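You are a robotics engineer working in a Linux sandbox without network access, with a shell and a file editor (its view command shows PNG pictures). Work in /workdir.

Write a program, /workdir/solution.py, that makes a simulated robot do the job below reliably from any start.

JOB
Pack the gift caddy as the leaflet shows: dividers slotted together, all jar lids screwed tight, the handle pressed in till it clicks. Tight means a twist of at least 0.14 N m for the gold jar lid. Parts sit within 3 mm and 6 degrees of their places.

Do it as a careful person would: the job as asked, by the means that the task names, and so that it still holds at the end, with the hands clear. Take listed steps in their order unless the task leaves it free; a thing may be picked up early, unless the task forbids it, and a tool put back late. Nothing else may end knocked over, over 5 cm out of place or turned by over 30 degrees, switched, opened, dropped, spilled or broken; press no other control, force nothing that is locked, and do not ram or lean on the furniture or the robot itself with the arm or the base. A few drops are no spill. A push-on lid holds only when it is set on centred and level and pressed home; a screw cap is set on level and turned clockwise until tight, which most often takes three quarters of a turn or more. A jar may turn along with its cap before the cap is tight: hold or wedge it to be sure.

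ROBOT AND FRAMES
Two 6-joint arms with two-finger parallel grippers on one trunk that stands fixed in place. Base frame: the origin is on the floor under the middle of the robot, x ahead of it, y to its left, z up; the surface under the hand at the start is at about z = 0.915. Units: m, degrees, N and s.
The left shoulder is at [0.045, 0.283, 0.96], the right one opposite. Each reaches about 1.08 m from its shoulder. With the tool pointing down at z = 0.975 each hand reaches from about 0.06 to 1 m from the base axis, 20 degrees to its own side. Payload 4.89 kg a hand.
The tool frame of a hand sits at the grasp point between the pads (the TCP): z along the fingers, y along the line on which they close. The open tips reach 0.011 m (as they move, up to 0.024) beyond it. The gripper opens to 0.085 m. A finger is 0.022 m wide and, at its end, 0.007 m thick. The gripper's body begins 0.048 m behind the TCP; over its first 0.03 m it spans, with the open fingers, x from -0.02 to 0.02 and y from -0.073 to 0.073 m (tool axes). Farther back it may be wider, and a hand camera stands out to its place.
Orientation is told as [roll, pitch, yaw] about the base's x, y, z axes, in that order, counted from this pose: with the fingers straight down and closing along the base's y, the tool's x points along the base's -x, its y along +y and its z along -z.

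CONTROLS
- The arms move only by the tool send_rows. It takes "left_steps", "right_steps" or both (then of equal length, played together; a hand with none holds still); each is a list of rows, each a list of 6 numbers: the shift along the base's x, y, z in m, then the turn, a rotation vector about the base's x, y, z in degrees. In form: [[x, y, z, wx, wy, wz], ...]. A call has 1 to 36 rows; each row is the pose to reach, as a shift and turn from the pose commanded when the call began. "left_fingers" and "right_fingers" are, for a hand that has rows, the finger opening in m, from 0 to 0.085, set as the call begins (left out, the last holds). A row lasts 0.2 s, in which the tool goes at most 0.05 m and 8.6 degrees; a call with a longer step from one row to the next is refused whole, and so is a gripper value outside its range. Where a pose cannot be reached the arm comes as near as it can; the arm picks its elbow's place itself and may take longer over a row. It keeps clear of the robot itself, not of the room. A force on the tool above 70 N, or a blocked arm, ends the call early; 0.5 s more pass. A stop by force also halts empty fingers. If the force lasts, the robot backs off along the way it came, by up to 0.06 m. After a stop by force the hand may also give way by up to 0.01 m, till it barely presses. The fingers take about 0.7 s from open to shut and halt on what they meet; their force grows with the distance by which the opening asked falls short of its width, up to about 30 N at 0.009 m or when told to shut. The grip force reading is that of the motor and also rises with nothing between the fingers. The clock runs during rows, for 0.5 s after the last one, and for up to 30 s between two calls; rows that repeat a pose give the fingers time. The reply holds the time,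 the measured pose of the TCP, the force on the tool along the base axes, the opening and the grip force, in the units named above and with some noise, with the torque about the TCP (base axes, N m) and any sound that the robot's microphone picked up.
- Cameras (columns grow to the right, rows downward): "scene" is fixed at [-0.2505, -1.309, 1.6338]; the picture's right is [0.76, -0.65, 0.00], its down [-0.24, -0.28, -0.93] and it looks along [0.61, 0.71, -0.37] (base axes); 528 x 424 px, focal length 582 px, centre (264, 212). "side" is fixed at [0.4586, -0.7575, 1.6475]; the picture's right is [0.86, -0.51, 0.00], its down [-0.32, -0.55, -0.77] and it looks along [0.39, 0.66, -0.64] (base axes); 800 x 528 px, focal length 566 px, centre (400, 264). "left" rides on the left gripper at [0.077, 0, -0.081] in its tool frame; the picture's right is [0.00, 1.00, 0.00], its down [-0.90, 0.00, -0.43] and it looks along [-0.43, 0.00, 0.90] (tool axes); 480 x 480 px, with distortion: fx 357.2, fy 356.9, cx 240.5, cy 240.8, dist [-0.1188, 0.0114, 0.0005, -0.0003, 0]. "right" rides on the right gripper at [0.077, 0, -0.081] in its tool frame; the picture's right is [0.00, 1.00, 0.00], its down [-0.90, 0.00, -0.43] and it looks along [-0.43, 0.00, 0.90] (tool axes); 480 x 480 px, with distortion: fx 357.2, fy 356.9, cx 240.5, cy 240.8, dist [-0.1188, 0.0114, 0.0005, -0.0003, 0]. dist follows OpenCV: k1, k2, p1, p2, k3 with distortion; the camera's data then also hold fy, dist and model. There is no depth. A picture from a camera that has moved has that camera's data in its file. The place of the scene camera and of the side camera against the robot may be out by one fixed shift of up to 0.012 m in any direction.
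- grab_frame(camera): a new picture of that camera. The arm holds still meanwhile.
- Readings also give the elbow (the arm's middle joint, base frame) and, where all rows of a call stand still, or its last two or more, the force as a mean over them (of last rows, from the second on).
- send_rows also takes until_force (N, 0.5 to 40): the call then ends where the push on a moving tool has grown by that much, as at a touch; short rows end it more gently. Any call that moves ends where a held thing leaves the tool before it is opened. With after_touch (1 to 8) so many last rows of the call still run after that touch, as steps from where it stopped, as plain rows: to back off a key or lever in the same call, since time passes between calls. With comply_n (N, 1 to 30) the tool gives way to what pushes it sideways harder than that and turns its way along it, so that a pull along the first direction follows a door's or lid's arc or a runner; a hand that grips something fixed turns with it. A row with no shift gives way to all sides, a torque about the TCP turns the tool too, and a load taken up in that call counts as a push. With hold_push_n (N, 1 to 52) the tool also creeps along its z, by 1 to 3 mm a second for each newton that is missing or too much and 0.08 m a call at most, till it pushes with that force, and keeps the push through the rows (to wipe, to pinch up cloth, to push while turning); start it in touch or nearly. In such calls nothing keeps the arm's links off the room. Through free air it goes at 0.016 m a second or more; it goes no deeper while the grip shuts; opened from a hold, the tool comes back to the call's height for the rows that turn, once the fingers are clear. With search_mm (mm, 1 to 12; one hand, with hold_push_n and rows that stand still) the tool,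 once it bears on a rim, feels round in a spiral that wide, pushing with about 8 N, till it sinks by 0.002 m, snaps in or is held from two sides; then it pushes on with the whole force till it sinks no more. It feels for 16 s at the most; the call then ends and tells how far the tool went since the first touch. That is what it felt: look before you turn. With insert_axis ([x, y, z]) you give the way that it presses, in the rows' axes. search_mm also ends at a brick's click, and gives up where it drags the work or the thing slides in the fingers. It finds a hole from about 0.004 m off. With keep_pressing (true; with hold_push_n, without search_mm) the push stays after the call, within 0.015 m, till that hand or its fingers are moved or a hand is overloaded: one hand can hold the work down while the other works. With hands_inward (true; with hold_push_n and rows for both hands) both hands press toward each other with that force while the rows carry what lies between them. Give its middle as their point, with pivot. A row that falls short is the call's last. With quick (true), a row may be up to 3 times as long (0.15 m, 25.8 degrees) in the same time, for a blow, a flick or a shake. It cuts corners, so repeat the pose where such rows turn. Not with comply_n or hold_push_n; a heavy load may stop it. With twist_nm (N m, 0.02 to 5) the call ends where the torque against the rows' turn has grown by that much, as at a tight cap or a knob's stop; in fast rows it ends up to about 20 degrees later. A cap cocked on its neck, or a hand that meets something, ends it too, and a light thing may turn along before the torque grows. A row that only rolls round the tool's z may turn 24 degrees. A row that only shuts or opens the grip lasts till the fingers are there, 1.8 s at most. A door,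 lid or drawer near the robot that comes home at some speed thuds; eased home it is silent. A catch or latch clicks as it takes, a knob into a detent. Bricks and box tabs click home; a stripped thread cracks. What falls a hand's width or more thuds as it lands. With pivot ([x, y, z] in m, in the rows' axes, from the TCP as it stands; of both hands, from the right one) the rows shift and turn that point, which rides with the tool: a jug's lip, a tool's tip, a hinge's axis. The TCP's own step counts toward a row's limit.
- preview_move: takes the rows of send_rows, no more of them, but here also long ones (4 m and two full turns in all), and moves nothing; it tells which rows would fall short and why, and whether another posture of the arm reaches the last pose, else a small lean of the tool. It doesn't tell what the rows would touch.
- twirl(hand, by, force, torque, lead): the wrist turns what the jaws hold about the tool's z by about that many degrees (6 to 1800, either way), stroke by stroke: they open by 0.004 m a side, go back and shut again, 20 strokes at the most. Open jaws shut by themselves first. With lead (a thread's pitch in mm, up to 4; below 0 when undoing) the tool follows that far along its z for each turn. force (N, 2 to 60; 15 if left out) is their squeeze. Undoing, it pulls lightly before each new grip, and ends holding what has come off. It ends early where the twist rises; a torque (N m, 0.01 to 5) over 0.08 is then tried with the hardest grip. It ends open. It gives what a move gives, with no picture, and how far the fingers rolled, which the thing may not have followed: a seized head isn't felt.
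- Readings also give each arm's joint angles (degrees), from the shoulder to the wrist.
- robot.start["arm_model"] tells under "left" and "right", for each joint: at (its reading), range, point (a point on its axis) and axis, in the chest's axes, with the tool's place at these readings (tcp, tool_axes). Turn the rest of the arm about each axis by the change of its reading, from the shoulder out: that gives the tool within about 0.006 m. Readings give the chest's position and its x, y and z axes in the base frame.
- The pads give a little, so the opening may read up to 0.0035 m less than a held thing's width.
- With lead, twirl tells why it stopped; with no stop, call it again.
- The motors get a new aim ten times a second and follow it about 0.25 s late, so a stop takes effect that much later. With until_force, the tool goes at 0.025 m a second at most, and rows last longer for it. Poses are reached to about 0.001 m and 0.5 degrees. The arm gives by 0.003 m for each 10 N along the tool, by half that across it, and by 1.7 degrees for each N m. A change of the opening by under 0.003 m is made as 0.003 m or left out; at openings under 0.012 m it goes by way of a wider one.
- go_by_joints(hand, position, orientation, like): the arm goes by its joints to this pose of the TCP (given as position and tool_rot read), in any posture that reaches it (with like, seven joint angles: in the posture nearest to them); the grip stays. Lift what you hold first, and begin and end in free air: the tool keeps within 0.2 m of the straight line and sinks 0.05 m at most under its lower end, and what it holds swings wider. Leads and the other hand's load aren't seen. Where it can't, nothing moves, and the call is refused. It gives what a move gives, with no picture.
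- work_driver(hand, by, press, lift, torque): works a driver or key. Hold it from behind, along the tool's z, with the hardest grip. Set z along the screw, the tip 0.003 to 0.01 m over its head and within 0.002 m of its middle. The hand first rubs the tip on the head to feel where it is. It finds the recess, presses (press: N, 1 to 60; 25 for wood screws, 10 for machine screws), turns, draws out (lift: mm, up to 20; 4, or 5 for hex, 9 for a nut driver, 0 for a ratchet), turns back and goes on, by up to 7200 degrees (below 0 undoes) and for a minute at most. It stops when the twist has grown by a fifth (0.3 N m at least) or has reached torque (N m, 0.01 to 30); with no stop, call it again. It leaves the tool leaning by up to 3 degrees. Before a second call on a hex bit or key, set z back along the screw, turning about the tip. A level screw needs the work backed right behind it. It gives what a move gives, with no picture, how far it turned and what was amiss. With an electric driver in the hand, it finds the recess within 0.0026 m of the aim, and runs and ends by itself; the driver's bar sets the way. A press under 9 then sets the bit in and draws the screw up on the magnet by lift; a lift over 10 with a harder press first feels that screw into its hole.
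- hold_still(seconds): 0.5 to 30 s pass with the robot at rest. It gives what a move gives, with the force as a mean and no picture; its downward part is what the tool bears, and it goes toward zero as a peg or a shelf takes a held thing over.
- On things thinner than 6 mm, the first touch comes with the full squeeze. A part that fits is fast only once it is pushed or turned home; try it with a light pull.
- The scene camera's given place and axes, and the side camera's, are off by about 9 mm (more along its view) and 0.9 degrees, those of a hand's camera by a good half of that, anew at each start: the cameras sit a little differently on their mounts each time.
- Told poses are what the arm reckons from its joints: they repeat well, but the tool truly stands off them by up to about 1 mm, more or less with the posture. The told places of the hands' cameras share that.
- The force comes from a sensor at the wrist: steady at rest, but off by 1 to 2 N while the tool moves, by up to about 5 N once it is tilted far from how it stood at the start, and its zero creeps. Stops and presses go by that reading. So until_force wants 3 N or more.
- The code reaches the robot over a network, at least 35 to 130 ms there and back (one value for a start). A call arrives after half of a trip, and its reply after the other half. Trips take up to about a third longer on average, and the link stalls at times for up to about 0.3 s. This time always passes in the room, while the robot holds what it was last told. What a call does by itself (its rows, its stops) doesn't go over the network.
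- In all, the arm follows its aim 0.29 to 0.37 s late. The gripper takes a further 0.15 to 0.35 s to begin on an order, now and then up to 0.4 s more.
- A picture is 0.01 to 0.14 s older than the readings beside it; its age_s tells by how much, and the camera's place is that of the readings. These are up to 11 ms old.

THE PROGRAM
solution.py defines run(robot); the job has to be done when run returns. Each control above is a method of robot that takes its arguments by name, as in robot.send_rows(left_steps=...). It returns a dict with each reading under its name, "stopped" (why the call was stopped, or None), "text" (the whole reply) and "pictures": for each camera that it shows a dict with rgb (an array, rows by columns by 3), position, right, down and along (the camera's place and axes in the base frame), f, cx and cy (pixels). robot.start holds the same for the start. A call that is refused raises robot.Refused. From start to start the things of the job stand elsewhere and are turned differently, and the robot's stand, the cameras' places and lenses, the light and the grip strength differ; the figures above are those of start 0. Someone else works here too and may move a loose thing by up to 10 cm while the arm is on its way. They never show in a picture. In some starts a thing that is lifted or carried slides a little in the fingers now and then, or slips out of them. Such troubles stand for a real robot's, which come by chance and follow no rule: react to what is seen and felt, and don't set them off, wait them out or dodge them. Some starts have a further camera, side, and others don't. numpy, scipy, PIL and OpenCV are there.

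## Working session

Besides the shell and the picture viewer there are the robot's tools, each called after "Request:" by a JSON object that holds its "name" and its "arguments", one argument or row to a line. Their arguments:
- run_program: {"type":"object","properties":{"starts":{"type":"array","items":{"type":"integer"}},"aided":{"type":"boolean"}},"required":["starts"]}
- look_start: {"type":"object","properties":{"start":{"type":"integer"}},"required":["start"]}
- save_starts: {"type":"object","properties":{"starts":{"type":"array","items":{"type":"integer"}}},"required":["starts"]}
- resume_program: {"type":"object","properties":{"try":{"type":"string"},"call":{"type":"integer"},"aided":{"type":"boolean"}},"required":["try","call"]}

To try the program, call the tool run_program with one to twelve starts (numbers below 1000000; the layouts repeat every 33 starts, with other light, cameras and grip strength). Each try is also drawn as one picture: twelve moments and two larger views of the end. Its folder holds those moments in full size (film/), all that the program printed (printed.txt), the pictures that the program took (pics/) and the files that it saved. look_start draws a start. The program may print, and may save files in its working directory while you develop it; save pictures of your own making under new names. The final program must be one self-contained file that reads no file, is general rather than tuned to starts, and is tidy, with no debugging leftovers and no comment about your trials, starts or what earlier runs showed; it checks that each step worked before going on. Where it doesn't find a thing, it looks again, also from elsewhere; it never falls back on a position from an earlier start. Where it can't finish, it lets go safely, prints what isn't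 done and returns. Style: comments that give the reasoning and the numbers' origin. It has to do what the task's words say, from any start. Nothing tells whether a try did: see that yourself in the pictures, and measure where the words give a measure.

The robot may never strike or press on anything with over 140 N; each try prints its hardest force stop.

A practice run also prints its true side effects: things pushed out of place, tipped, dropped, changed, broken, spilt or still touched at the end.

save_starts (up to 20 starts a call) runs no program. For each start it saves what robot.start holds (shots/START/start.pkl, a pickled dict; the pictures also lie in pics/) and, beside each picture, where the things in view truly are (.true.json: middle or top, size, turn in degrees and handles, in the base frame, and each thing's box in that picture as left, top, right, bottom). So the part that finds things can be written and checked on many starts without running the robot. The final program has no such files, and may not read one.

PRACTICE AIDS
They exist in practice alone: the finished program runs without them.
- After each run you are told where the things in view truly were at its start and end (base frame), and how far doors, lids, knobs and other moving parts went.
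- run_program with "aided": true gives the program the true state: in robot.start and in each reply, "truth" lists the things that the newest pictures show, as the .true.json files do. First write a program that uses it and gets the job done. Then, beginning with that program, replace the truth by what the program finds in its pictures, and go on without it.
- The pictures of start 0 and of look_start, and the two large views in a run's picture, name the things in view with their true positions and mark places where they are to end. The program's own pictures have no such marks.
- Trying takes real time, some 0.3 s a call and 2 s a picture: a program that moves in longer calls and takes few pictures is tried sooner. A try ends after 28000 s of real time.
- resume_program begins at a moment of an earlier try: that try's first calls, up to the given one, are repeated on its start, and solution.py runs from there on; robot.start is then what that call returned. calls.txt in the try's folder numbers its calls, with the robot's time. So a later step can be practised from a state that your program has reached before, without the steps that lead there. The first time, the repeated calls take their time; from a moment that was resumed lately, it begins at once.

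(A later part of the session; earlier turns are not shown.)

```bash
cd /workdir; cat dev/p90_job.py; cat dev/z_dev.py; cat dev/x9.py
```

```text
# ---------------------------------------------------------------------------------------------
# The job
# ---------------------------------------------------------------------------------------------

class Job(Hands):
    def fetch_caddy(self):
        """Brings the caddy to where both arms reach it. Its heart is turned away from the robot, which
        puts the jars' row next to the tray: jars and lids then need not pass over anything."""
        caddy, goal = self.caddy, Pose(WORK_SPOT, about_z(90))
        arm = self.take(caddy, self.plan(caddy, caddy.holds, [goal])).arm
        hold = arm.held.inverse
        arm.go(arm.pose.moved(0.02 * UP), step=0.01)
        # It is turned only once it is well clear of the leaflet and the parts.
        arm.go(Pose(WORK_SPOT + 0.02 * UP, caddy.pose.R) @ hold, step=0.02)
        arm.go(goal.moved(0.02 * UP) @ hold)
        arm.feel(goal.moved(-0.002 * UP) @ hold, 0.002, 6)
        self.release(arm)
        self.rise(arm)
        self.watch(self.other(arm), WORK_SPOT)
        view = self.other(arm).picture()
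        caddy.pose, rating = self.rate_widely(caddy, goal, [view], (0.005, 0.005, 0.001, 0.1, 0.1, 3), [self.hand_cover(arm)], tries=6)
        note(caddy, caddy.pose, rating, "placed")
        if rating < caddy.enough or self.heart_first(caddy.pose, [view]) is not caddy.pose:
            raise Trouble("the caddy is not at the work spot the right way round")

    def doorstep(self, part, place):
        """Where a load comes to before it goes in over the caddy's far wall, the shortest way to
        its place; None for one that is over the caddy already."""
        caddy = self.caddy.pose
        if (np.abs(caddy.local(part.pose.p)[:2]) < CADDY.hi.max(0)[:2]).all():
            return None
        away = caddy.R[:, 1] * np.sign(caddy.R[0, 1])
        return place.moved((CADDY.hi[:, 1].max() + 0.02 - ((place(part.body.hull) - caddy.p) @ away).min()) * away)

    def line_up(self, arm, seat, wait):
        """Takes the load to where it waits over its seat, and corrects for how it and the caddy
        are seen there. Gives the pose of the tool with the load seated."""
        part = arm.load
        for _ in range(3):
            place = self.caddy.pose @ seat @ wait
            if np.linalg.norm((part.pose.p - place.p)[:2]) > 0.02:
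                if (arm.p - place.p)[1] * arm.side > 0.05:
                    self.watch(self.other(arm), place.p)
                else:
                    self.stand_aside(self.other(arm))
                self.carry(arm, place, self.doorstep(part, place))
            else:
                arm.go(place @ arm.held.inverse, step=0.01)
            self.see_load(arm, self.see_caddy(arm, place.p, both=True))
            miss, twist = part.pose.gap(self.caddy.pose @ seat @ wait)
            if miss < 0.005 and twist < 3:
                break
        arm.go(self.caddy.pose @ seat @ wait @ arm.held.inverse)
        return self.caddy.pose @ seat @ arm.held.inverse

    def lower(self, arm, home, slack, force):
        """Feels the load down to its seat, and tells whether it got there. Where it stops on an
        edge more than `slack` short of that, it is tried again 1.5 mm to each side."""
        x, y, _ = 0.0015 * (home @ arm.held).R.T
        for shift in (0 * x, x, -x, y, -y):
            aim = home.moved(shift)
            if shift.any():
                arm.go(arm.aim.moved(0.004 * UP))
            arm.go(Pose([*aim.p[:2], arm.aim.p[2]], aim.R))
            if arm.p[2] < aim.p[2] + slack + 0.006 or arm.feel(aim.moved((slack + 0.003) * UP), 0.003, force) is None:
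                arm.feel(aim.moved(-0.006 * UP), 0.001, force)
            say("down", (arm.p - home.p) * 1000, arm.force)
            if arm.p[2] - home.p[2] < slack:
                return True
        return False

    def put(self, part):
        """Takes a part to its seat and leaves it there. Gives the arm that did it."""
        # How high it waits (the caddy's rim is 42 mm over its floor, a fork 18 mm deep), how far
        # short of its seat it may stop, and the push that tells. A lid meets its thread 2 mm up,
        # and its jar's rim 9.5 mm up; the handle meets its catches 5 mm up; the dividers rub in their slots.
        height, slack, force = {LID: (0.025, 0.0065, 4), HANDLE: (0.03, 0.009, 5), LONG: (0.056, 0.004, 7),
                                SHORT: (0.056, 0.004, 7)}.get(part.shape, (0.056, 0.005, 4))
        shift = (self.caddy.pose.local(part.jar.pose.p) - part.jar.seat.p) * [1, 1, 0] if part.jar else 0
        goals = [self.caddy.pose @ seat.moved(shift) for seat in part.seats()]
        arm, _, goal = self.pick_up(part, goals)
        self.link.snapped = False
        seat = self.caddy.pose.inverse @ goal
        for _ in range(3):
            # The long divider has only 1 mm to spare between the uprights, so it comes in askew.
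            home = self.line_up(arm, seat, Pose(height * UP, about_z(35 if part.shape is LONG else 0)))
            if part.shape is LONG:
                arm.go(home.moved(0.05 * UP).turned([0, 0, 13], self.caddy.pose.p))
                say("slew", arm.path(home.moved(0.047 * UP), sweep_step=1.5, until_force=5))
            if self.lower(arm, home, slack, force):
                if part.shape in (LID, HANDLE):
                    arm.press(10)       # sets it level
                    say("first", (arm.p - home.p) * 1000, arm.force, arm.torque)
                self.release(arm)
                part.pose, part.packed = self.caddy.pose @ seat, True
                return arm
            arm.go(Pose([*arm.aim.p[:2], home.p[2] + height], arm.aim.R), step=0.005)
        raise Trouble(f"the {part.name} does not go down to its place")

    def tighten(self, arm, lid):
        """Screws the lid down with the finger tips on its top. The push holds the jar fast on the
        caddy's floor, and no finger has to pass between the jar and its neighbours."""
        width, points = 0.028, self.obstacles(lid, lid.jar)
        top = vec(*lid.pose.p[:2], (self.caddy.pose @ lid.seat).p[2] + LID.height + tip_reach(width))
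        free = [yaw for yaw in range(-120, 121, 10) if arm.reaches(Pose(top, tool(yaw)))
                and self.room(arm, Pose(top, tool(yaw)), width, points) > 0.004]
        span, first = max(((next(n for n in range(0, 110, 10) if yaw - n - 10 not in free or n == 100), yaw)
                           for yaw in free), default=(0, 0))
        if span < 20:
            raise Trouble(f"there is no room to turn {lid.name}")
        start = Pose(top, tool(first))
        self.travel(arm, start.moved(0.03 * UP), width)
        for _ in range(int(700 / span) + 3):
            arm.go(start.moved(0.009 * UP), fingers=width)
            if arm.feel(start.moved(-0.007 * UP), 0.001) is None or arm.p[2] > top[2] + 0.0048:
                lid.packed = lid.turned > 0
                raise Trouble(f"{lid.name} does not sit on its jar")
            say("touch", (arm.p - top) * 1000)
            # The thread starts under a light push. The jar's foot holds about 0.009 N m for each
            # newton of push, and 0.2 N m is asked for, to be well over the task's 0.14.
            force = 14 if lid.turned < 140 else 32 if lid.turned < 420 else 45
            stopped = arm.press(force, span, twist_nm=0.2)
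            stroke = first - yaw_and_lean(arm.R)[0]
            lid.turned += stroke
            say("stroke", (arm.p - top) * 1000, stroke, arm.force, arm.width)
            arm.go(arm.pose.moved(0.008 * UP), step=0.004)
            if stopped and stroke < 10 and lid.turned > 140:        # a fresh stroke gets nowhere
                lid.tight = True
                return
        raise Trouble(f"{lid.name} does not get tight")

    def press_home(self, arm, handle):
        """Presses on the middle of the handle with shut fingers, harder each time, till it clicks."""
        yaws = sorted((self.caddy.pose.yaw + k for k in (0, 180)), key=lambda yaw: abs(wrap(yaw - yaw_and_lean(arm.R)[0])))
        top = Pose(self.caddy.pose(handle.seat.p + 0.014 * UP) + tip_reach(0) * UP, tool(yaws[0]))
        self.travel(arm, top.moved(0.03 * UP), 0)
        if arm.feel(top.moved(-0.004 * UP), 0.001) is None or arm.p[2] > top.p[2] + 0.009:
            handle.packed = False
            raise Trouble("the handle does not lie in its forks")
        say("top", (arm.p - top.p) * 1000, arm.force)
        for force in (20, 35, 52):              # push fits take up to 45 N
            if not self.link.snapped:
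                arm.press(force)
                say("pressed", force, (arm.p - top.p) * 1000, arm.force, self.link.snapped)
        arm.go(arm.pose.moved(0.02 * UP), step=0.004)
        if not self.link.snapped:
            raise Trouble("the handle has not clicked")

    def inspect(self, arm, part):
        """Looks at a packed part from nearly straight above. That it is down on the floor has been
        felt; what the picture tells well is its place across the floor and its turn."""
        # The camera, 77 mm beside the fingers, looks toward the caddy's middle to see most of it.
        outward = part.seat.p[0] if abs(part.seat.p[0]) > 0.05 else arm.R[:, 0] @ self.caddy.pose.R[:, 0]
        R = tool(self.caddy.pose.yaw + (180 if outward > 0 else 0))
        self.travel(arm, Pose([*(part.pose.p - 0.045 * R[:, 0])[:2], max(OVER_ALL, part.pose.p[2] + 0.12)], R), OPEN)
        own = self.see_caddy(arm, part.pose.p, both=False)[0]
        pose, rating = self.rate_widely(part, part.pose, [own], (0.003, 0.003, 0.001, 0.1, 0.1, 3), tries=8)
        note(part, pose, rating, "packed")
        if rating < 0.2:
            part.packed = part.turned > 0
            raise Trouble(f"the {part.name} is not at its place")
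        part.pose = Pose([*pose.p[:2], (self.caddy.pose @ part.seat).p[2]], about_z(pose.yaw))

    def settle(self, arm, part):
        """Checks the part at its place, and slides it there if it is more than half of the task's
        3 mm and 6 degrees off. The slots and forks leave the long parts no such play."""
        for _ in range(4):
            self.inspect(arm, part)
            goal = min((self.caddy.pose @ seat for seat in part.seats()), key=lambda seat: seat.gap(part.pose)[1])
            goal = Pose(goal.p, goal.R if part.period else part.pose.R)
            miss, twist = part.pose.gap(goal)
            say("seat error", (part.pose.p - goal.p) * 1000, twist)
            if part.slim or (miss < 0.0015 and twist < 3):
                return
            plan = self.plan(part, part.holds, [goal], [arm])
            if plan is None:
                break
            hold = plan.hold
            self.travel(arm, (part.pose @ hold.pose).moved(0.04 * UP))
            self.grip(arm, part, hold)
            arm.go(goal @ hold.pose, step=0.001)
            self.release(arm)
            if part.jar:
                part.jar.pose = Pose([*goal.p[:2], part.jar.pose.p[2]], part.jar.pose.R)
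        raise Trouble(f"the {part.name} does not stay at its place")

    def work_on(self, part):
        if not self.caddy.sure:
            self.find(self.caddy)
        if not (part.sure or part.packed):
            self.find(part)
        if part is self.caddy:
            return self.fetch_caddy()
        if part.packed:
            arm = self.arms["right"]
            self.stand_aside(self.other(arm))
        else:
            arm = self.put(part)
        if part.shape is LID and not part.tight:
            self.inspect(arm, part)
            self.tighten(arm, part)
        if part.shape is HANDLE and not self.link.snapped:
            self.press_home(arm, part)
        return self.settle(arm, part)

    def free_hands(self):
        """Puts back what a hand still holds, and takes both hands up."""
        for arm in self.arms.values():
            with contextlib.suppress(Trouble):
                if arm.load and arm.load.packed:
                    self.release(arm)
                elif arm.load:
                    self.set_down(arm, arm.load.origin or Pose(self.free_spot(arm.load), about_z(arm.load.pose.yaw)))
            with contextlib.suppress(Trouble):
                if arm.load:
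                    arm.feel(arm.pose.moved(-0.2 * UP), 0.004)
                    self.release(arm)
            with contextlib.suppress(Trouble):
                if arm.p[2] < OVER_ALL - 0.002:
                    arm.fingers(arm.width + 0.007)
                    self.rise(arm)

    def attempt(self, part):
        """Works on a part till it is done; after a mishap it looks for it anew and starts over."""
        part.done = False
        if part is not self.caddy and not (self.caddy.done and (part.jar is None or part.jar.done)):
            return
        for _ in range(6):
            try:
                self.work_on(part)
                part.done = True
                return
            except Trouble as trouble:
                say("TROUBLE", trouble, part.pose.p if part.pose else None, "t", self.link.reply["t"])
                self.free_hands()
                part.sure = False
        say("GIVEUP", part.name)

    def begin(self):
        for arm in self.arms.values():
            self.calibrate(arm)
        self.survey()

    def end(self):
        for arm in self.arms.values():
            self.stand_aside(arm)
        print("not done:", [p.name for p in self.parts if not p.done])

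    def steps(self):
        *contents, handle = self.parts
        again = [part for part in contents[:-1] if part.shape in (TIN, BOTTLE, LID)]
        return [self.begin, *[lambda part=part: self.attempt(part) for part in [self.caddy, *contents, *again, handle]], self.end]


def say(*words):
    pass


def run(robot):
    for step in Job(robot).steps():
        step()

# ---- development wrapper ----
MAXT=7
import pickle, os, time, traceback, copyreg
np.set_printoptions(precision=4, suppress=True, linewidth=170)
class _Robot:
    def __init__(s, r): s.r=r; s.start=r.start; s.Refused=r.Refused; s.n=0; s.truth={}; s.take(r.start)
    def take(s, rep):
        if 'truth' in rep: s.truth=rep['truth']
    def __getattr__(s, name):
        def f(**k):
            s.n+=1; rep=getattr(s.r,name)(**k); s.take(rep)
            _C.write(f"#{s.n} {name} { {a:(len(b) if 'steps' in a else b) for a,b in k.items()} }\n{rep.get('text','')[:1500]}\n"); _C.flush()
            if rep.get('stopped'): say('  STOP', rep['stopped'][:200])
            for l in rep.get('text','').splitlines():
                if any(w in l.lower() for w in ('sound','heard')): say('  SOUND', l[:200])
            return rep
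        return f
_L=open('log.txt','w'); _C=open('replies.txt','w'); _R=None
_T=[0,0]; MAXP=3
class _Skip(Exception): pass
def say(*w):
    if w[0]=='TROUBLE' and '(test)' not in str(w[1]):
        _T[0]+=1; _T[1]+=1
        if _T[1]>MAXP: _L.write('SKIP '+str(w)+'\n'); _L.flush(); raise _Skip()
        if _T[0]>MAXT: _L.write('ABORT '+str(w)+'\n'); _L.flush(); raise RuntimeError('too many troubles')
    _L.write(f"#{_R.n} "+' '.join(f'{x:.4f}' if isinstance(x,float) else str(x) for x in w)+'\n'); _L.flush()
_KEY={'lid':'lid','cocoa':'cocoa','tea':'tea t','long':'long','short':'short'}
def note(part,pose,rating,tag=''):
    if pose is None: return say(tag,part.name,'none')
    k=part.name.split()[0]; c=pose(part.shape.middle); err=''
    ts=[t for t in _R.truth if _KEY.get(k,k) in t['name']]
    if ts:
        t=min(ts,key=lambda t:np.linalg.norm(c[:2]-t['centre'][:2]))
        err=f"err {np.round((c-t['centre'])*1000,1)} {wrap(pose.yaw-t['yaw'],part.period or 360):.1f} tilt {t['tilt']}"
    say(tag,part.name,f'r={rating:.2f}',np.round(pose.p,4),f'{pose.yaw:.1f} t{pose.tilt:.1f}',err)
def lidnote(c):
    say('   ',*[f"{t['name'][:9]} {np.round((t['centre']-c)*1000)} y{t['yaw']} t{t['tilt']}" for t in _R.truth if ('jar' in t['name']) and np.linalg.norm(c[:2]-t['centre'][:2])<.02])
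def _picture(self):
    shot=self.link.robot.grab_frame(camera=self.name)["pictures"][self.name]
    pickle.dump(dict(shot=shot,p=self.p,R=self.R,width=self.width,arm=self.name,mount=self.mount,gain=self.gain,truth=_R.truth),open(f'v{_R.n:04d}.pkl','wb'))
    return View(shot,self)
Arm.picture=_picture
DROPS={}
_follow=Arm.follow
def _follow2(self,poses,fingers=None,**o):
    part=self.load
    if part is not None and DROPS.get(part.name) and len(poses)>14 and not o:
        f=DROPS[part.name].pop(0)
        if f is not None:
            k=int(f*len(poses)) if f>=0 else len(poses)+int(f); k=max(k,5)
            _follow(self,poses[:k-3]); self.load=None; w=self.width
            _follow(self,poses[k-3:k+1],w+0.012); part.pose=self.pose@self.held; self.fingers(0)
            raise Trouble(f'the {part.name} was dropped (test) at {k}/{len(poses)}')
    return _follow(self,poses,fingers,**o)
Arm.follow=_follow2
def _state(job):
    return dict(arms={n:(a.mount,a.gain) for n,a in job.arms.items()},model=job.link.robot.start['arm_model'],chest=job.link.robot.start['chest position'],
                parts=[{k:((v.p,v.R) if isinstance(v,Pose) else v) for k,v in vars(p).items() if k in('pose','packed','done','turned','tight','sure')} for p in [job.caddy,*job.parts]],reply={k:v for k,v in job.link.reply.items() if k!='pictures'})
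def run(robot):
    global _R
    _R=R=_Robot(robot); first=0
    if RESUME:
        S=pickle.load(open(RESUME,'rb')); R.start={**S['reply'],**R.start,'arm_model':S['model'],'chest position':S['chest']}; R.n=S['n']; first=S['step']
    job=Job(R)
    if RESUME:
        for n,(m,g) in S['arms'].items(): job.arms[n].mount,job.arms[n].gain=m,g
        for p,d in zip([job.caddy,*job.parts],S['parts']):
            p.sure=d['pose'] is not None
            for k,v in d.items(): setattr(p,k,Pose(*v) if k=='pose' and v is not None else v)
    try:
        for i,step in enumerate(job.steps()):
            if i<first: continue
            if i>=LAST: break
            pickle.dump({**_state(job),'n':R.n,'step':i},open(f's{i}.pkl','wb')); say('==== step',i,'t',job.link.reply.get('t'),'cpu',round(time.process_time()))
            _T[1]=0
            try: step()
            except _Skip: job.free_hands()
    except Exception:
        say(traceback.format_exc()[-900:]); print(traceback.format_exc()[-200:])
MAXT=14
DROPS.update({'cocoa tin':[-2],'tea tin':[-4],'maple syrup':[-3],'honey':[-6],'strawberry jar':[-2],'apricot jar':[-1],'blueberry jar':[-3],'mint jar':[0.5],
 'lid 1':[-1],'lid 2':[-2],'lid 3':[-3],'lid 4':[-5],'handle':[-3]})
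```

```bash
cd /workdir; cat dev/p50_search.py dev/p60_parts.py
```

```text
# ---------------------------------------------------------------------------------------------
# Searching the counter
# ---------------------------------------------------------------------------------------------

CELL = 0.002        # grid of the maps; a pixel covers about 1 mm at the distance of an overview
MARGIN = 72         # cells round the searched area, for the caddy's half diagonal
SIGHT = 0.62        # beyond this a pixel covers more than a cell's worth of detail
WAYS = 8            # edge directions told apart


class Maps:
    """The views laid onto level planes. Seen so, a level edge or a point of a thing falls on the
    same cell in every view, and moving the thing only shifts its pattern."""

    def __init__(self, views, lo, hi):
        self.views, self.lo = views, np.array(lo[:2])
        self.count = np.ceil((np.array(hi[:2]) - self.lo) / (2 * CELL)).astype(int) + 1
        self.ticks = [self.lo[k] + CELL * np.arange(-MARGIN, 2 * self.count[k] + MARGIN) for k in (0, 1)]
        self.layers = {}

    def patches(self, z):
        """For each view: the block of cells round its field, their pixels, and which it sees."""
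        border = vec(*[(u, v) for u in (0, 240, 479) for v in (0, 240, 479)])
        for view in self.views:
            field = np.clip(view.on_level(border, z), view.p - 0.8 * SIGHT, view.p + 0.8 * SIGHT)
            block = tuple(slice(*np.searchsorted(t, (c.min(), c.max()))) for t, c in zip(self.ticks, field.T))
            x, y = np.meshgrid(self.ticks[0][block[0]], self.ticks[1][block[1]], indexing="ij")
            if min(x.shape) > 3:
                grid = np.dstack([x, y, np.full_like(x, z)])
                pixels = view.project(grid).astype(np.float32)
                yield view, block, pixels, view.sample(view.clear, pixels) * (((grid - view.p) ** 2).sum(-1) < SIGHT ** 2)

    def layer(self, z, what):
        """Mean over the views of a colour's likeness, or of the edges that run one way (0 to 255)."""
        if (z, what) not in self.layers:
            kinds = [what] if what in COLOURS else range(WAYS)
            *sums, watchers = np.zeros((len(kinds) + 1, *map(len, self.ticks)), np.float32)
            for view, block, pixels, clear in self.patches(z):
                watchers[block] += clear
                if what in COLOURS:
                    sums[0][block] += view.likeness(what, pixels) * clear
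                    continue
                tones = view.sample(view.tones, pixels)
                dx, dy = [cv2.Sobel(tones, -1, *d, scale=0.125) for d in ((0, 1), (1, 0))]
                xx, yy, xy = [np.einsum("ijk,ijk->ij", a, b) for a, b in ((dx, dx), (dy, dy), (dx, dy))]
                strength = (xx + yy) / (xx + yy + EDGE_STEP ** 2) * cv2.erode(clear, None)
                for k in kinds:
                    c, s, _ = np.float32(heading(180 * k / WAYS + 90))
                    share = (c * c * xx + s * s * yy + 2 * c * s * xy) / (xx + yy + 1e-6)
                    sums[k][block] += cv2.dilate(strength * np.square(share * share * share), None)
            self.layers.update({(z, k): np.uint8(255 * total / np.maximum(watchers, 1)) for k, total in zip(kinds, sums)})
        return self.layers[z, what]

    def mean(self, points, whats, step):
        """For each place of the area: the mean of the layers under the points moved there."""
        total = np.zeros(self.count, np.uint16)
        cells = np.round(points[:, :2] / CELL).astype(int) + MARGIN
        for (i, j), z, what in zip(cells, np.round(points[:, 2] / step) * step, whats):
            total += self.layer(round(z, 4), what)[i:i + 2 * self.count[0]:2, j:j + 2 * self.count[1]:2]
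        return total / np.float32(255 * len(points))

    def likely(self, shape, colour, rest, yaws):
        """Places for a shape that lies as `rest` does, turned by one of the yaws: best first."""
        points, tangents = shape.edges(rest.local(rest(shape.middle) + 5 * UP + [0.01, 0.01, 0]))
        points, tangents = rest(points), tangents @ rest.R.T
        # Low edges are mostly hidden in a slanted view; upright ones are not level.
        keep = (np.abs(tangents[:, 2]) < 0.5) & (points[:, 2] > COUNTER + 0.3 * (points[:, 2].max() - COUNTER))
        pick = np.random.default_rng(0).permutation
        chosen = pick(np.flatnonzero(keep))[:160]
        points, tangents, faces = points[chosen], tangents[chosen], pick(rest(shape.faces))[:100]
        faces = faces + 0.15 * (rest(shape.middle) - faces)
        # Just outside the shape the colour should end; that rules out the borders of large areas.
        lo, hi = faces.min(0) - 0.016, faces.max(0) + 0.016
        round_it = [(1 - t) * lo + t * hi for t in vec(*[c for u in np.linspace(0, 1, 8) for side in (0, 1)
                                                         for c in ((u, side, 0.5), (side, u, 0.5))])]
        scores = []
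        for yaw in yaws:
            Q = about_z(yaw)
            ways = [int(round((bearing(t) + yaw) / 180 * WAYS)) % WAYS for t in tangents]
            inside, outside = [self.mean(p @ Q.T, [colour] * len(p), 0.012) for p in (faces, np.array(round_it))]
            scores.append(self.mean(points @ Q.T, ways, 0.004) * np.sqrt(np.maximum(inside - 0.8 * outside, 0)))
        best, which = np.max(scores, 0), np.argmax(scores, 0)
        while best.max() > 0.1:
            i, j = np.unravel_index(best.argmax(), best.shape)
            yield Pose([*(self.lo + 2 * CELL * vec(i, j)), 0], about_z(yaws[which[i, j]])) @ rest
            best[max(i - 2, 0):i + 3, max(j - 2, 0):j + 3] = 0      # a fit reaches that far


def colour_field(colour, views, centre, half, others):
    """A grid over the counter, indexed [x, y, z], of how much the views that see each point show
    the colour there. A point that none sees counts as 0.25, one inside a known thing as -1."""
    layers = []
    for z in np.arange(COUNTER, COUNTER + 0.16, 2 * CELL):
        grid = level_grid(centre, half, 2 * CELL, z)
        points = grid.reshape(-1, 3)
        seen = np.array([in_sight(points, view, others) for view in views])
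        tint = np.array([view.likeness(colour, view.project(points)) for view in views])
        layer = ((tint * seen).sum(0) + 0.125) / (seen.sum(0) + 0.5)
        for shape, pose in others:
            layer[shape.inside(pose.local(points))] = -1
        layers.append(layer.reshape(grid.shape[:2]))
    return np.dstack([-np.ones_like(layers[0]), *layers])


def tumbled(shape, colour, views, centre, others, half=0.14):
    """Poses, best first, for a shape that may lie any way and at any height round a spot: many
    random ones climb to where the shape is full of the colour and a shell round it is not."""
    field = colour_field(colour, views, centre, half, others)
    corner = vec(centre[0] - half, centre[1] - half, COUNTER - 2 * CELL)
    rng = np.random.default_rng(0)
    skin = rng.permutation(shape.faces)[:70] - shape.middle
    extent = np.abs(skin).max(0)
    body, shell = skin * np.maximum(1 - 0.002 / extent, 0), skin * (1 + 0.009 / extent)

    def merit(p, R):
        inside, outside = [map_coordinates(field, ((p[:, None] + q @ R.transpose(0, 2, 1) - corner) / (2 * CELL)).T,
                                           order=1, mode="nearest") for q in (body, shell)]
        return inside.mean(0) - 0.6 * np.maximum(outside, 0).mean(0)

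    odds = np.maximum(field - 0.5 * uniform_filter(np.maximum(field, 0), 25), 0).ravel() ** 4 + 1e-12
    p = corner + 2 * CELL * np.array(np.unravel_index(rng.choice(odds.size, 4000, p=odds / odds.sum()), field.shape)).T
    R = Rotation.random(len(p), 0).as_matrix()
    score = merit(p, R)
    for k, step in enumerate(np.geomspace(0.012, 0.001, 60)):
        best = np.argsort(-score)[:max(int(4000 * 0.85 ** k), 400)]
        p, R, score = p[best], R[best], score[best]
        new_p = p + rng.normal(size=p.shape) * step * rng.random((len(p), 1))
        new_R = turn(np.degrees(rng.normal(size=p.shape) * step / shape.radius) * 2 * rng.random((len(p), 1))) @ R
        new = merit(new_p, new_R)
        better = new > score
        p[better], R[better], score[better] = new_p[better], new_R[better], new[better]
    # Poses are told apart by their middle and their top; a fit bridges 6 mm.
    marks, left = np.c_[p, p + shape.radius * R[:, :, 2]], np.argsort(-score)
    while len(left):
        yield Pose(p[left[0]] - R[left[0]] @ shape.middle, R[left[0]])
        left = left[np.abs(marks[left] - marks[left[0]]).max(1) > 0.006]


def colour_share(shape, colour, pose, views, others=()):
    """How much of the shape's shown surface has the colour."""
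    values, some = [[]], shape.faces[::1 + len(shape.faces) // 250]
    for view in views:
        points = some[~shape.hides(some, pose.local(view.p))]
        points = pose(points + 0.1 * (shape.middle - points))
        points = points[in_sight(points, view, others)]
        if len(points):
            values.append(view.likeness(colour, view.project(points)))
    values = np.concatenate(values)
    return float(values.sum() / max(len(values), 15))

# ---------------------------------------------------------------------------------------------
# The parts, their places in the caddy, and how the hand may hold them
# ---------------------------------------------------------------------------------------------

BOARD = COUNTER + 0.009     # top of the board and of the tray on which the parts are laid out


@lru_cache(None)
def hand_shape(width_mm):
    """The hand in its tool frame: pads, fingers, links, body, wrist and camera. The sizes are the
    task's, and those of the fingers' backs as the cameras show them."""
    w, tip = width_mm / 2, 1000 * tip_reach(width_mm / 1000)
    links = 61 + 12 * width_mm / 85
    return Boxes(mirrored((-11, 11, w, w + 6.5, tip - 8.5, tip), (-11, 11, w, w + 12, tip - 36, tip - 8.5),
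                          (-19, 19, w, w + 24, tip - 42, tip - 36), (-19, 19, w, w + 36, -48, tip - 42),
                          (-20, 20, -links, links, -78, -48), (-45, 45, -45, 45, -240, -78))
                 + [(45, 102, -25, 25, -125, -72)], 0.05)


Hold = namedtuple("Hold", "pose width cost")       # the tool in the part's frame, and the width gripped


def grips(width, tips, yaws, leans, cost=0.0, beyond=0.0):
    """Holds with the finger tips' middle at one of `tips` (mm) or so far beyond it, the hand
    turned by a yaw and leaned about the line on which the fingers close."""
    found = []
    for tip, yaw, lean in itertools.product(tips, yaws, leans):
        R = tool(yaw) @ turn([0, lean, 0])
        found.append(Hold(Pose(vec(*tip) / 1000 + R[:, 2] * (beyond - tip_reach(width)), R), width, cost))
    return found


def all_round(width, tips, yaws, beyond):
    """Holds from every side, for a part that may lie any way. Deeper ones are safer."""
    return [hold for k, depth in enumerate(beyond) for hold in grips(width, tips, yaws, range(-180, 180, 9), k, depth)]


def edgewise(x):
    """Holds on a divider that lies flat: by its long edges, x mm off its middle, tips flush with its far face."""
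    found = []
    for end, face, way in itertools.product((-1, 1), repeat=3):
        R = np.array([[way * face, 0, 0], [0, 0, -way], [0, face, 0]], float).T
        found.append(Hold(Pose(vec(end * x / 1000, face * (0.0015 - tip_reach(0.042)), 0.021), R), 0.042, 0))
    return found


class Part:
    """One thing of the job. `seat` is its place in the caddy's frame (x, y, z in mm, and yaw),
    `period` the turn after which it looks the same (0: round). With `holds` it can be packed;
    `rescues` serve to set it right when it has fallen, `edges` when it is a flat divider."""

    def __init__(self, name, shape, colour, seat, period, holds, rescues=(), edges=()):
        self.name, self.shape, self.colour = name, shape, colour
        self.seat = Pose(vec(*seat[:3]) / 1000, about_z(seat[3]))
        self.period, self.holds, self.rescues, self.edges = period, holds, rescues, edges
        self.body = JAR_GLASS if shape is JAR else shape
        self.slim = shape in (LONG, SHORT, HANDLE)
        # The rating from which it counts as seen lies midway between what it gets and what other
        # things get: round gold spots and long dark edges are common on a kitchen counter.
        self.enough = 0.45 if shape is LID else 0.33 if shape is HANDLE else 0.22
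        self.pose = None            # in the base frame, once found
        self.sure = False           # whether nothing has happened to it since
        self.origin = None          # where it was last taken from
        self.mirages = []           # places where a closer look did not show it
        self.blocked = []           # places where the hand's body met something on the way to it
        self.packed = self.done = False
        self.jar = None             # for a lid: the jar that it goes on,
        self.turned = 0.0           # how far it has been screwed down,
        self.tight = False          # and whether that was to the end

    @property
    def handled(self):
        return self.origin is not None

    def solid(self):
        """Points all over it, to keep the hand clear of."""
        return self.pose(np.r_[self.body.faces, self.body.points])

    def lowest(self, pose):
        return pose(self.body.hull)[:, 2].min()

    def spins(self):
        return [Pose(np.zeros(3), about_z(yaw)) for yaw in range(0, 360, self.period or 10)]

    def seats(self):
        return [self.seat @ spin for spin in self.spins()]

    def tipped(self, angle):
        """Its pose over the origin when it is tipped by an angle and touches the level z = 0."""
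        pose = Pose(np.zeros(3), turn([angle, 0, 0]))
        return pose.moved(-pose(self.shape.middle) * [1, 1, 0] - self.lowest(pose) * UP)

    def rests(self):
        """The ways in which it usually lies on a level, upright first."""
        return [self.tipped(angle) for angle in {CADDY: [0], LID: [0, 180][:1 + self.handled]}.get(self.shape, [0, 90])]


def leaflet_parts():
    """The parts in the leaflet's order. Seen from the heart's side, x runs to the right; the cells
    are 60 mm squares, and each aim lies between a cell's middle and that of its clear space."""
    every, leans = range(0, 360, 10), (0, -8, 8, -16, 16, -24, 24)
    long = ([hold for x in (0, -40, 40, -80, 80) for hold in grips(0.003, [(x, 0, 24)], (0, 180), leans, abs(x) / 40)],
            all_round(0.003, [(x, 0, 21) for x in (-105, -80, -30, 30, 80, 105)], (0, 180), (0, -0.008)), edgewise(45))
    # A short divider is held off its middle, where the fingers pass the long one and the uprights.
    short = (grips(0.003, [(-37, 0, 24), (37, 0, 24)], (0, 180), leans),
             all_round(0.003, [(x, 0, 21) for x in (-45, -20, 20, 45)], (0, 180), (0, -0.008)), edgewise(37))
    tin = (grips(0.047, [(0, 0, 55)], every[::9], leans),
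           all_round(0.044, [(0, 0, 42), (0, 0, 20)], every[::9], (0.012, 0.004)))
    bottle = (grips(0.0236, [(0, 0, 77)], every, leans),
              all_round(0.0456, [(0, 0, 38), (0, 0, 18)], every, (0.012, 0.007)))
    jar = (grips(0.0395, [(0, 0, 55.5)], every, leans),
           all_round(0.047, [(0, 0, 35), (0, 0, 18)], every, (0.012, 0.007)))
    rim = grips(0.046, [(0, 0, 3.5)], every, leans), all_round(0.046, [(0, 0, 6), (0, 0, -1)], every, (0.005,))
    # The handle lies far out, where the hand has to lean about it; it then rolls to fit the pads.
    bar = [Hold(hold.pose.turned([lean, 0, 0], vec(0, 0, 0.007)).moved(abs(lean) * 0.00015 * UP), hold.width, abs(lean) / 8)
           for hold in grips(0.012, [(0, 0, 3)], (0, 180), (0,)) for lean in range(-25, 26, 5)]
    rolled = [Hold(hold.pose.turned([roll, 0, 0], HANDLE.middle), 0.0135 if roll % 180 else 0.012, abs(hold.pose.p[0]) * 30)
              for hold in grips(0.012, [(x, 0, 3) for x in (-60, -30, 0, 30, 60)], (0, 180), leans) for roll in (0, 90, 270)]
    xs = (-90.4, -30, 30, 90.4)
    parts = [
        Part("long divider", LONG, "card", (0, 0, 8, 0), 180, *long),
        *[Part(f"short divider {k + 1}", SHORT, "card", (x, 0, 8, 90), 180, *short) for k, x in enumerate((-60, 0, 60))],
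        Part("cocoa tin", TIN, "cocoa", (xs[2], 30.4, 8, 0), 90, *tin),
        Part("tea tin", TIN, "tea", (xs[1], 30.4, 8, 0), 90, *tin),
        Part("maple syrup", BOTTLE, "maple", (xs[0], 30.4, 8, 0), 0, *bottle),
        Part("honey", BOTTLE, "honey", (xs[3], 30.4, 8, 0), 0, *bottle),
        *[Part(f"{jam} jar", JAR, jam, (x, -30.4, 8, 0), 0, *jar)
          for jam, x in zip(("strawberry", "apricot", "blueberry", "mint"), xs)],
        *[Part(f"lid {k + 1}", LID, "gold", (x, -30.4, 64.5, 0), 0, *rim) for k, x in enumerate(xs)],
        Part("handle", HANDLE, "walnut", (0, 0, 117.5, 0), 180, bar, rolled),
    ]
    for under, lid in zip(parts[8:12], parts[12:16]):
        lid.jar = under
    return parts


def caddy_part():
    """The caddy is held by a long wall, between two ribs."""
    walls = grips(0.0066, [(x, y, 24) for x in (-30, 30) for y in (-63.5, 63.5)], (0, 180), (0, -10, 10))
    return Part("caddy", CADDY, "pine", (0, 0, 0, 0), 360, walls)


def heart_share(pose, views):
    """How red the spot is where the caddy's heart would be; None if no view faces that wall."""
    spot = pose(vec(*[(x, -0.0668, z) for x in np.linspace(-0.076, -0.064, 4) for z in (0.021, 0.026, 0.031)]))
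    shares = [view.likeness("heart", view.project(spot)).mean() for view in views
              if unit(spot.mean(0) - view.p) @ pose.R[:, 1] > 0.2 and view.sees(spot).all()]
    return max(shares, default=None)
```

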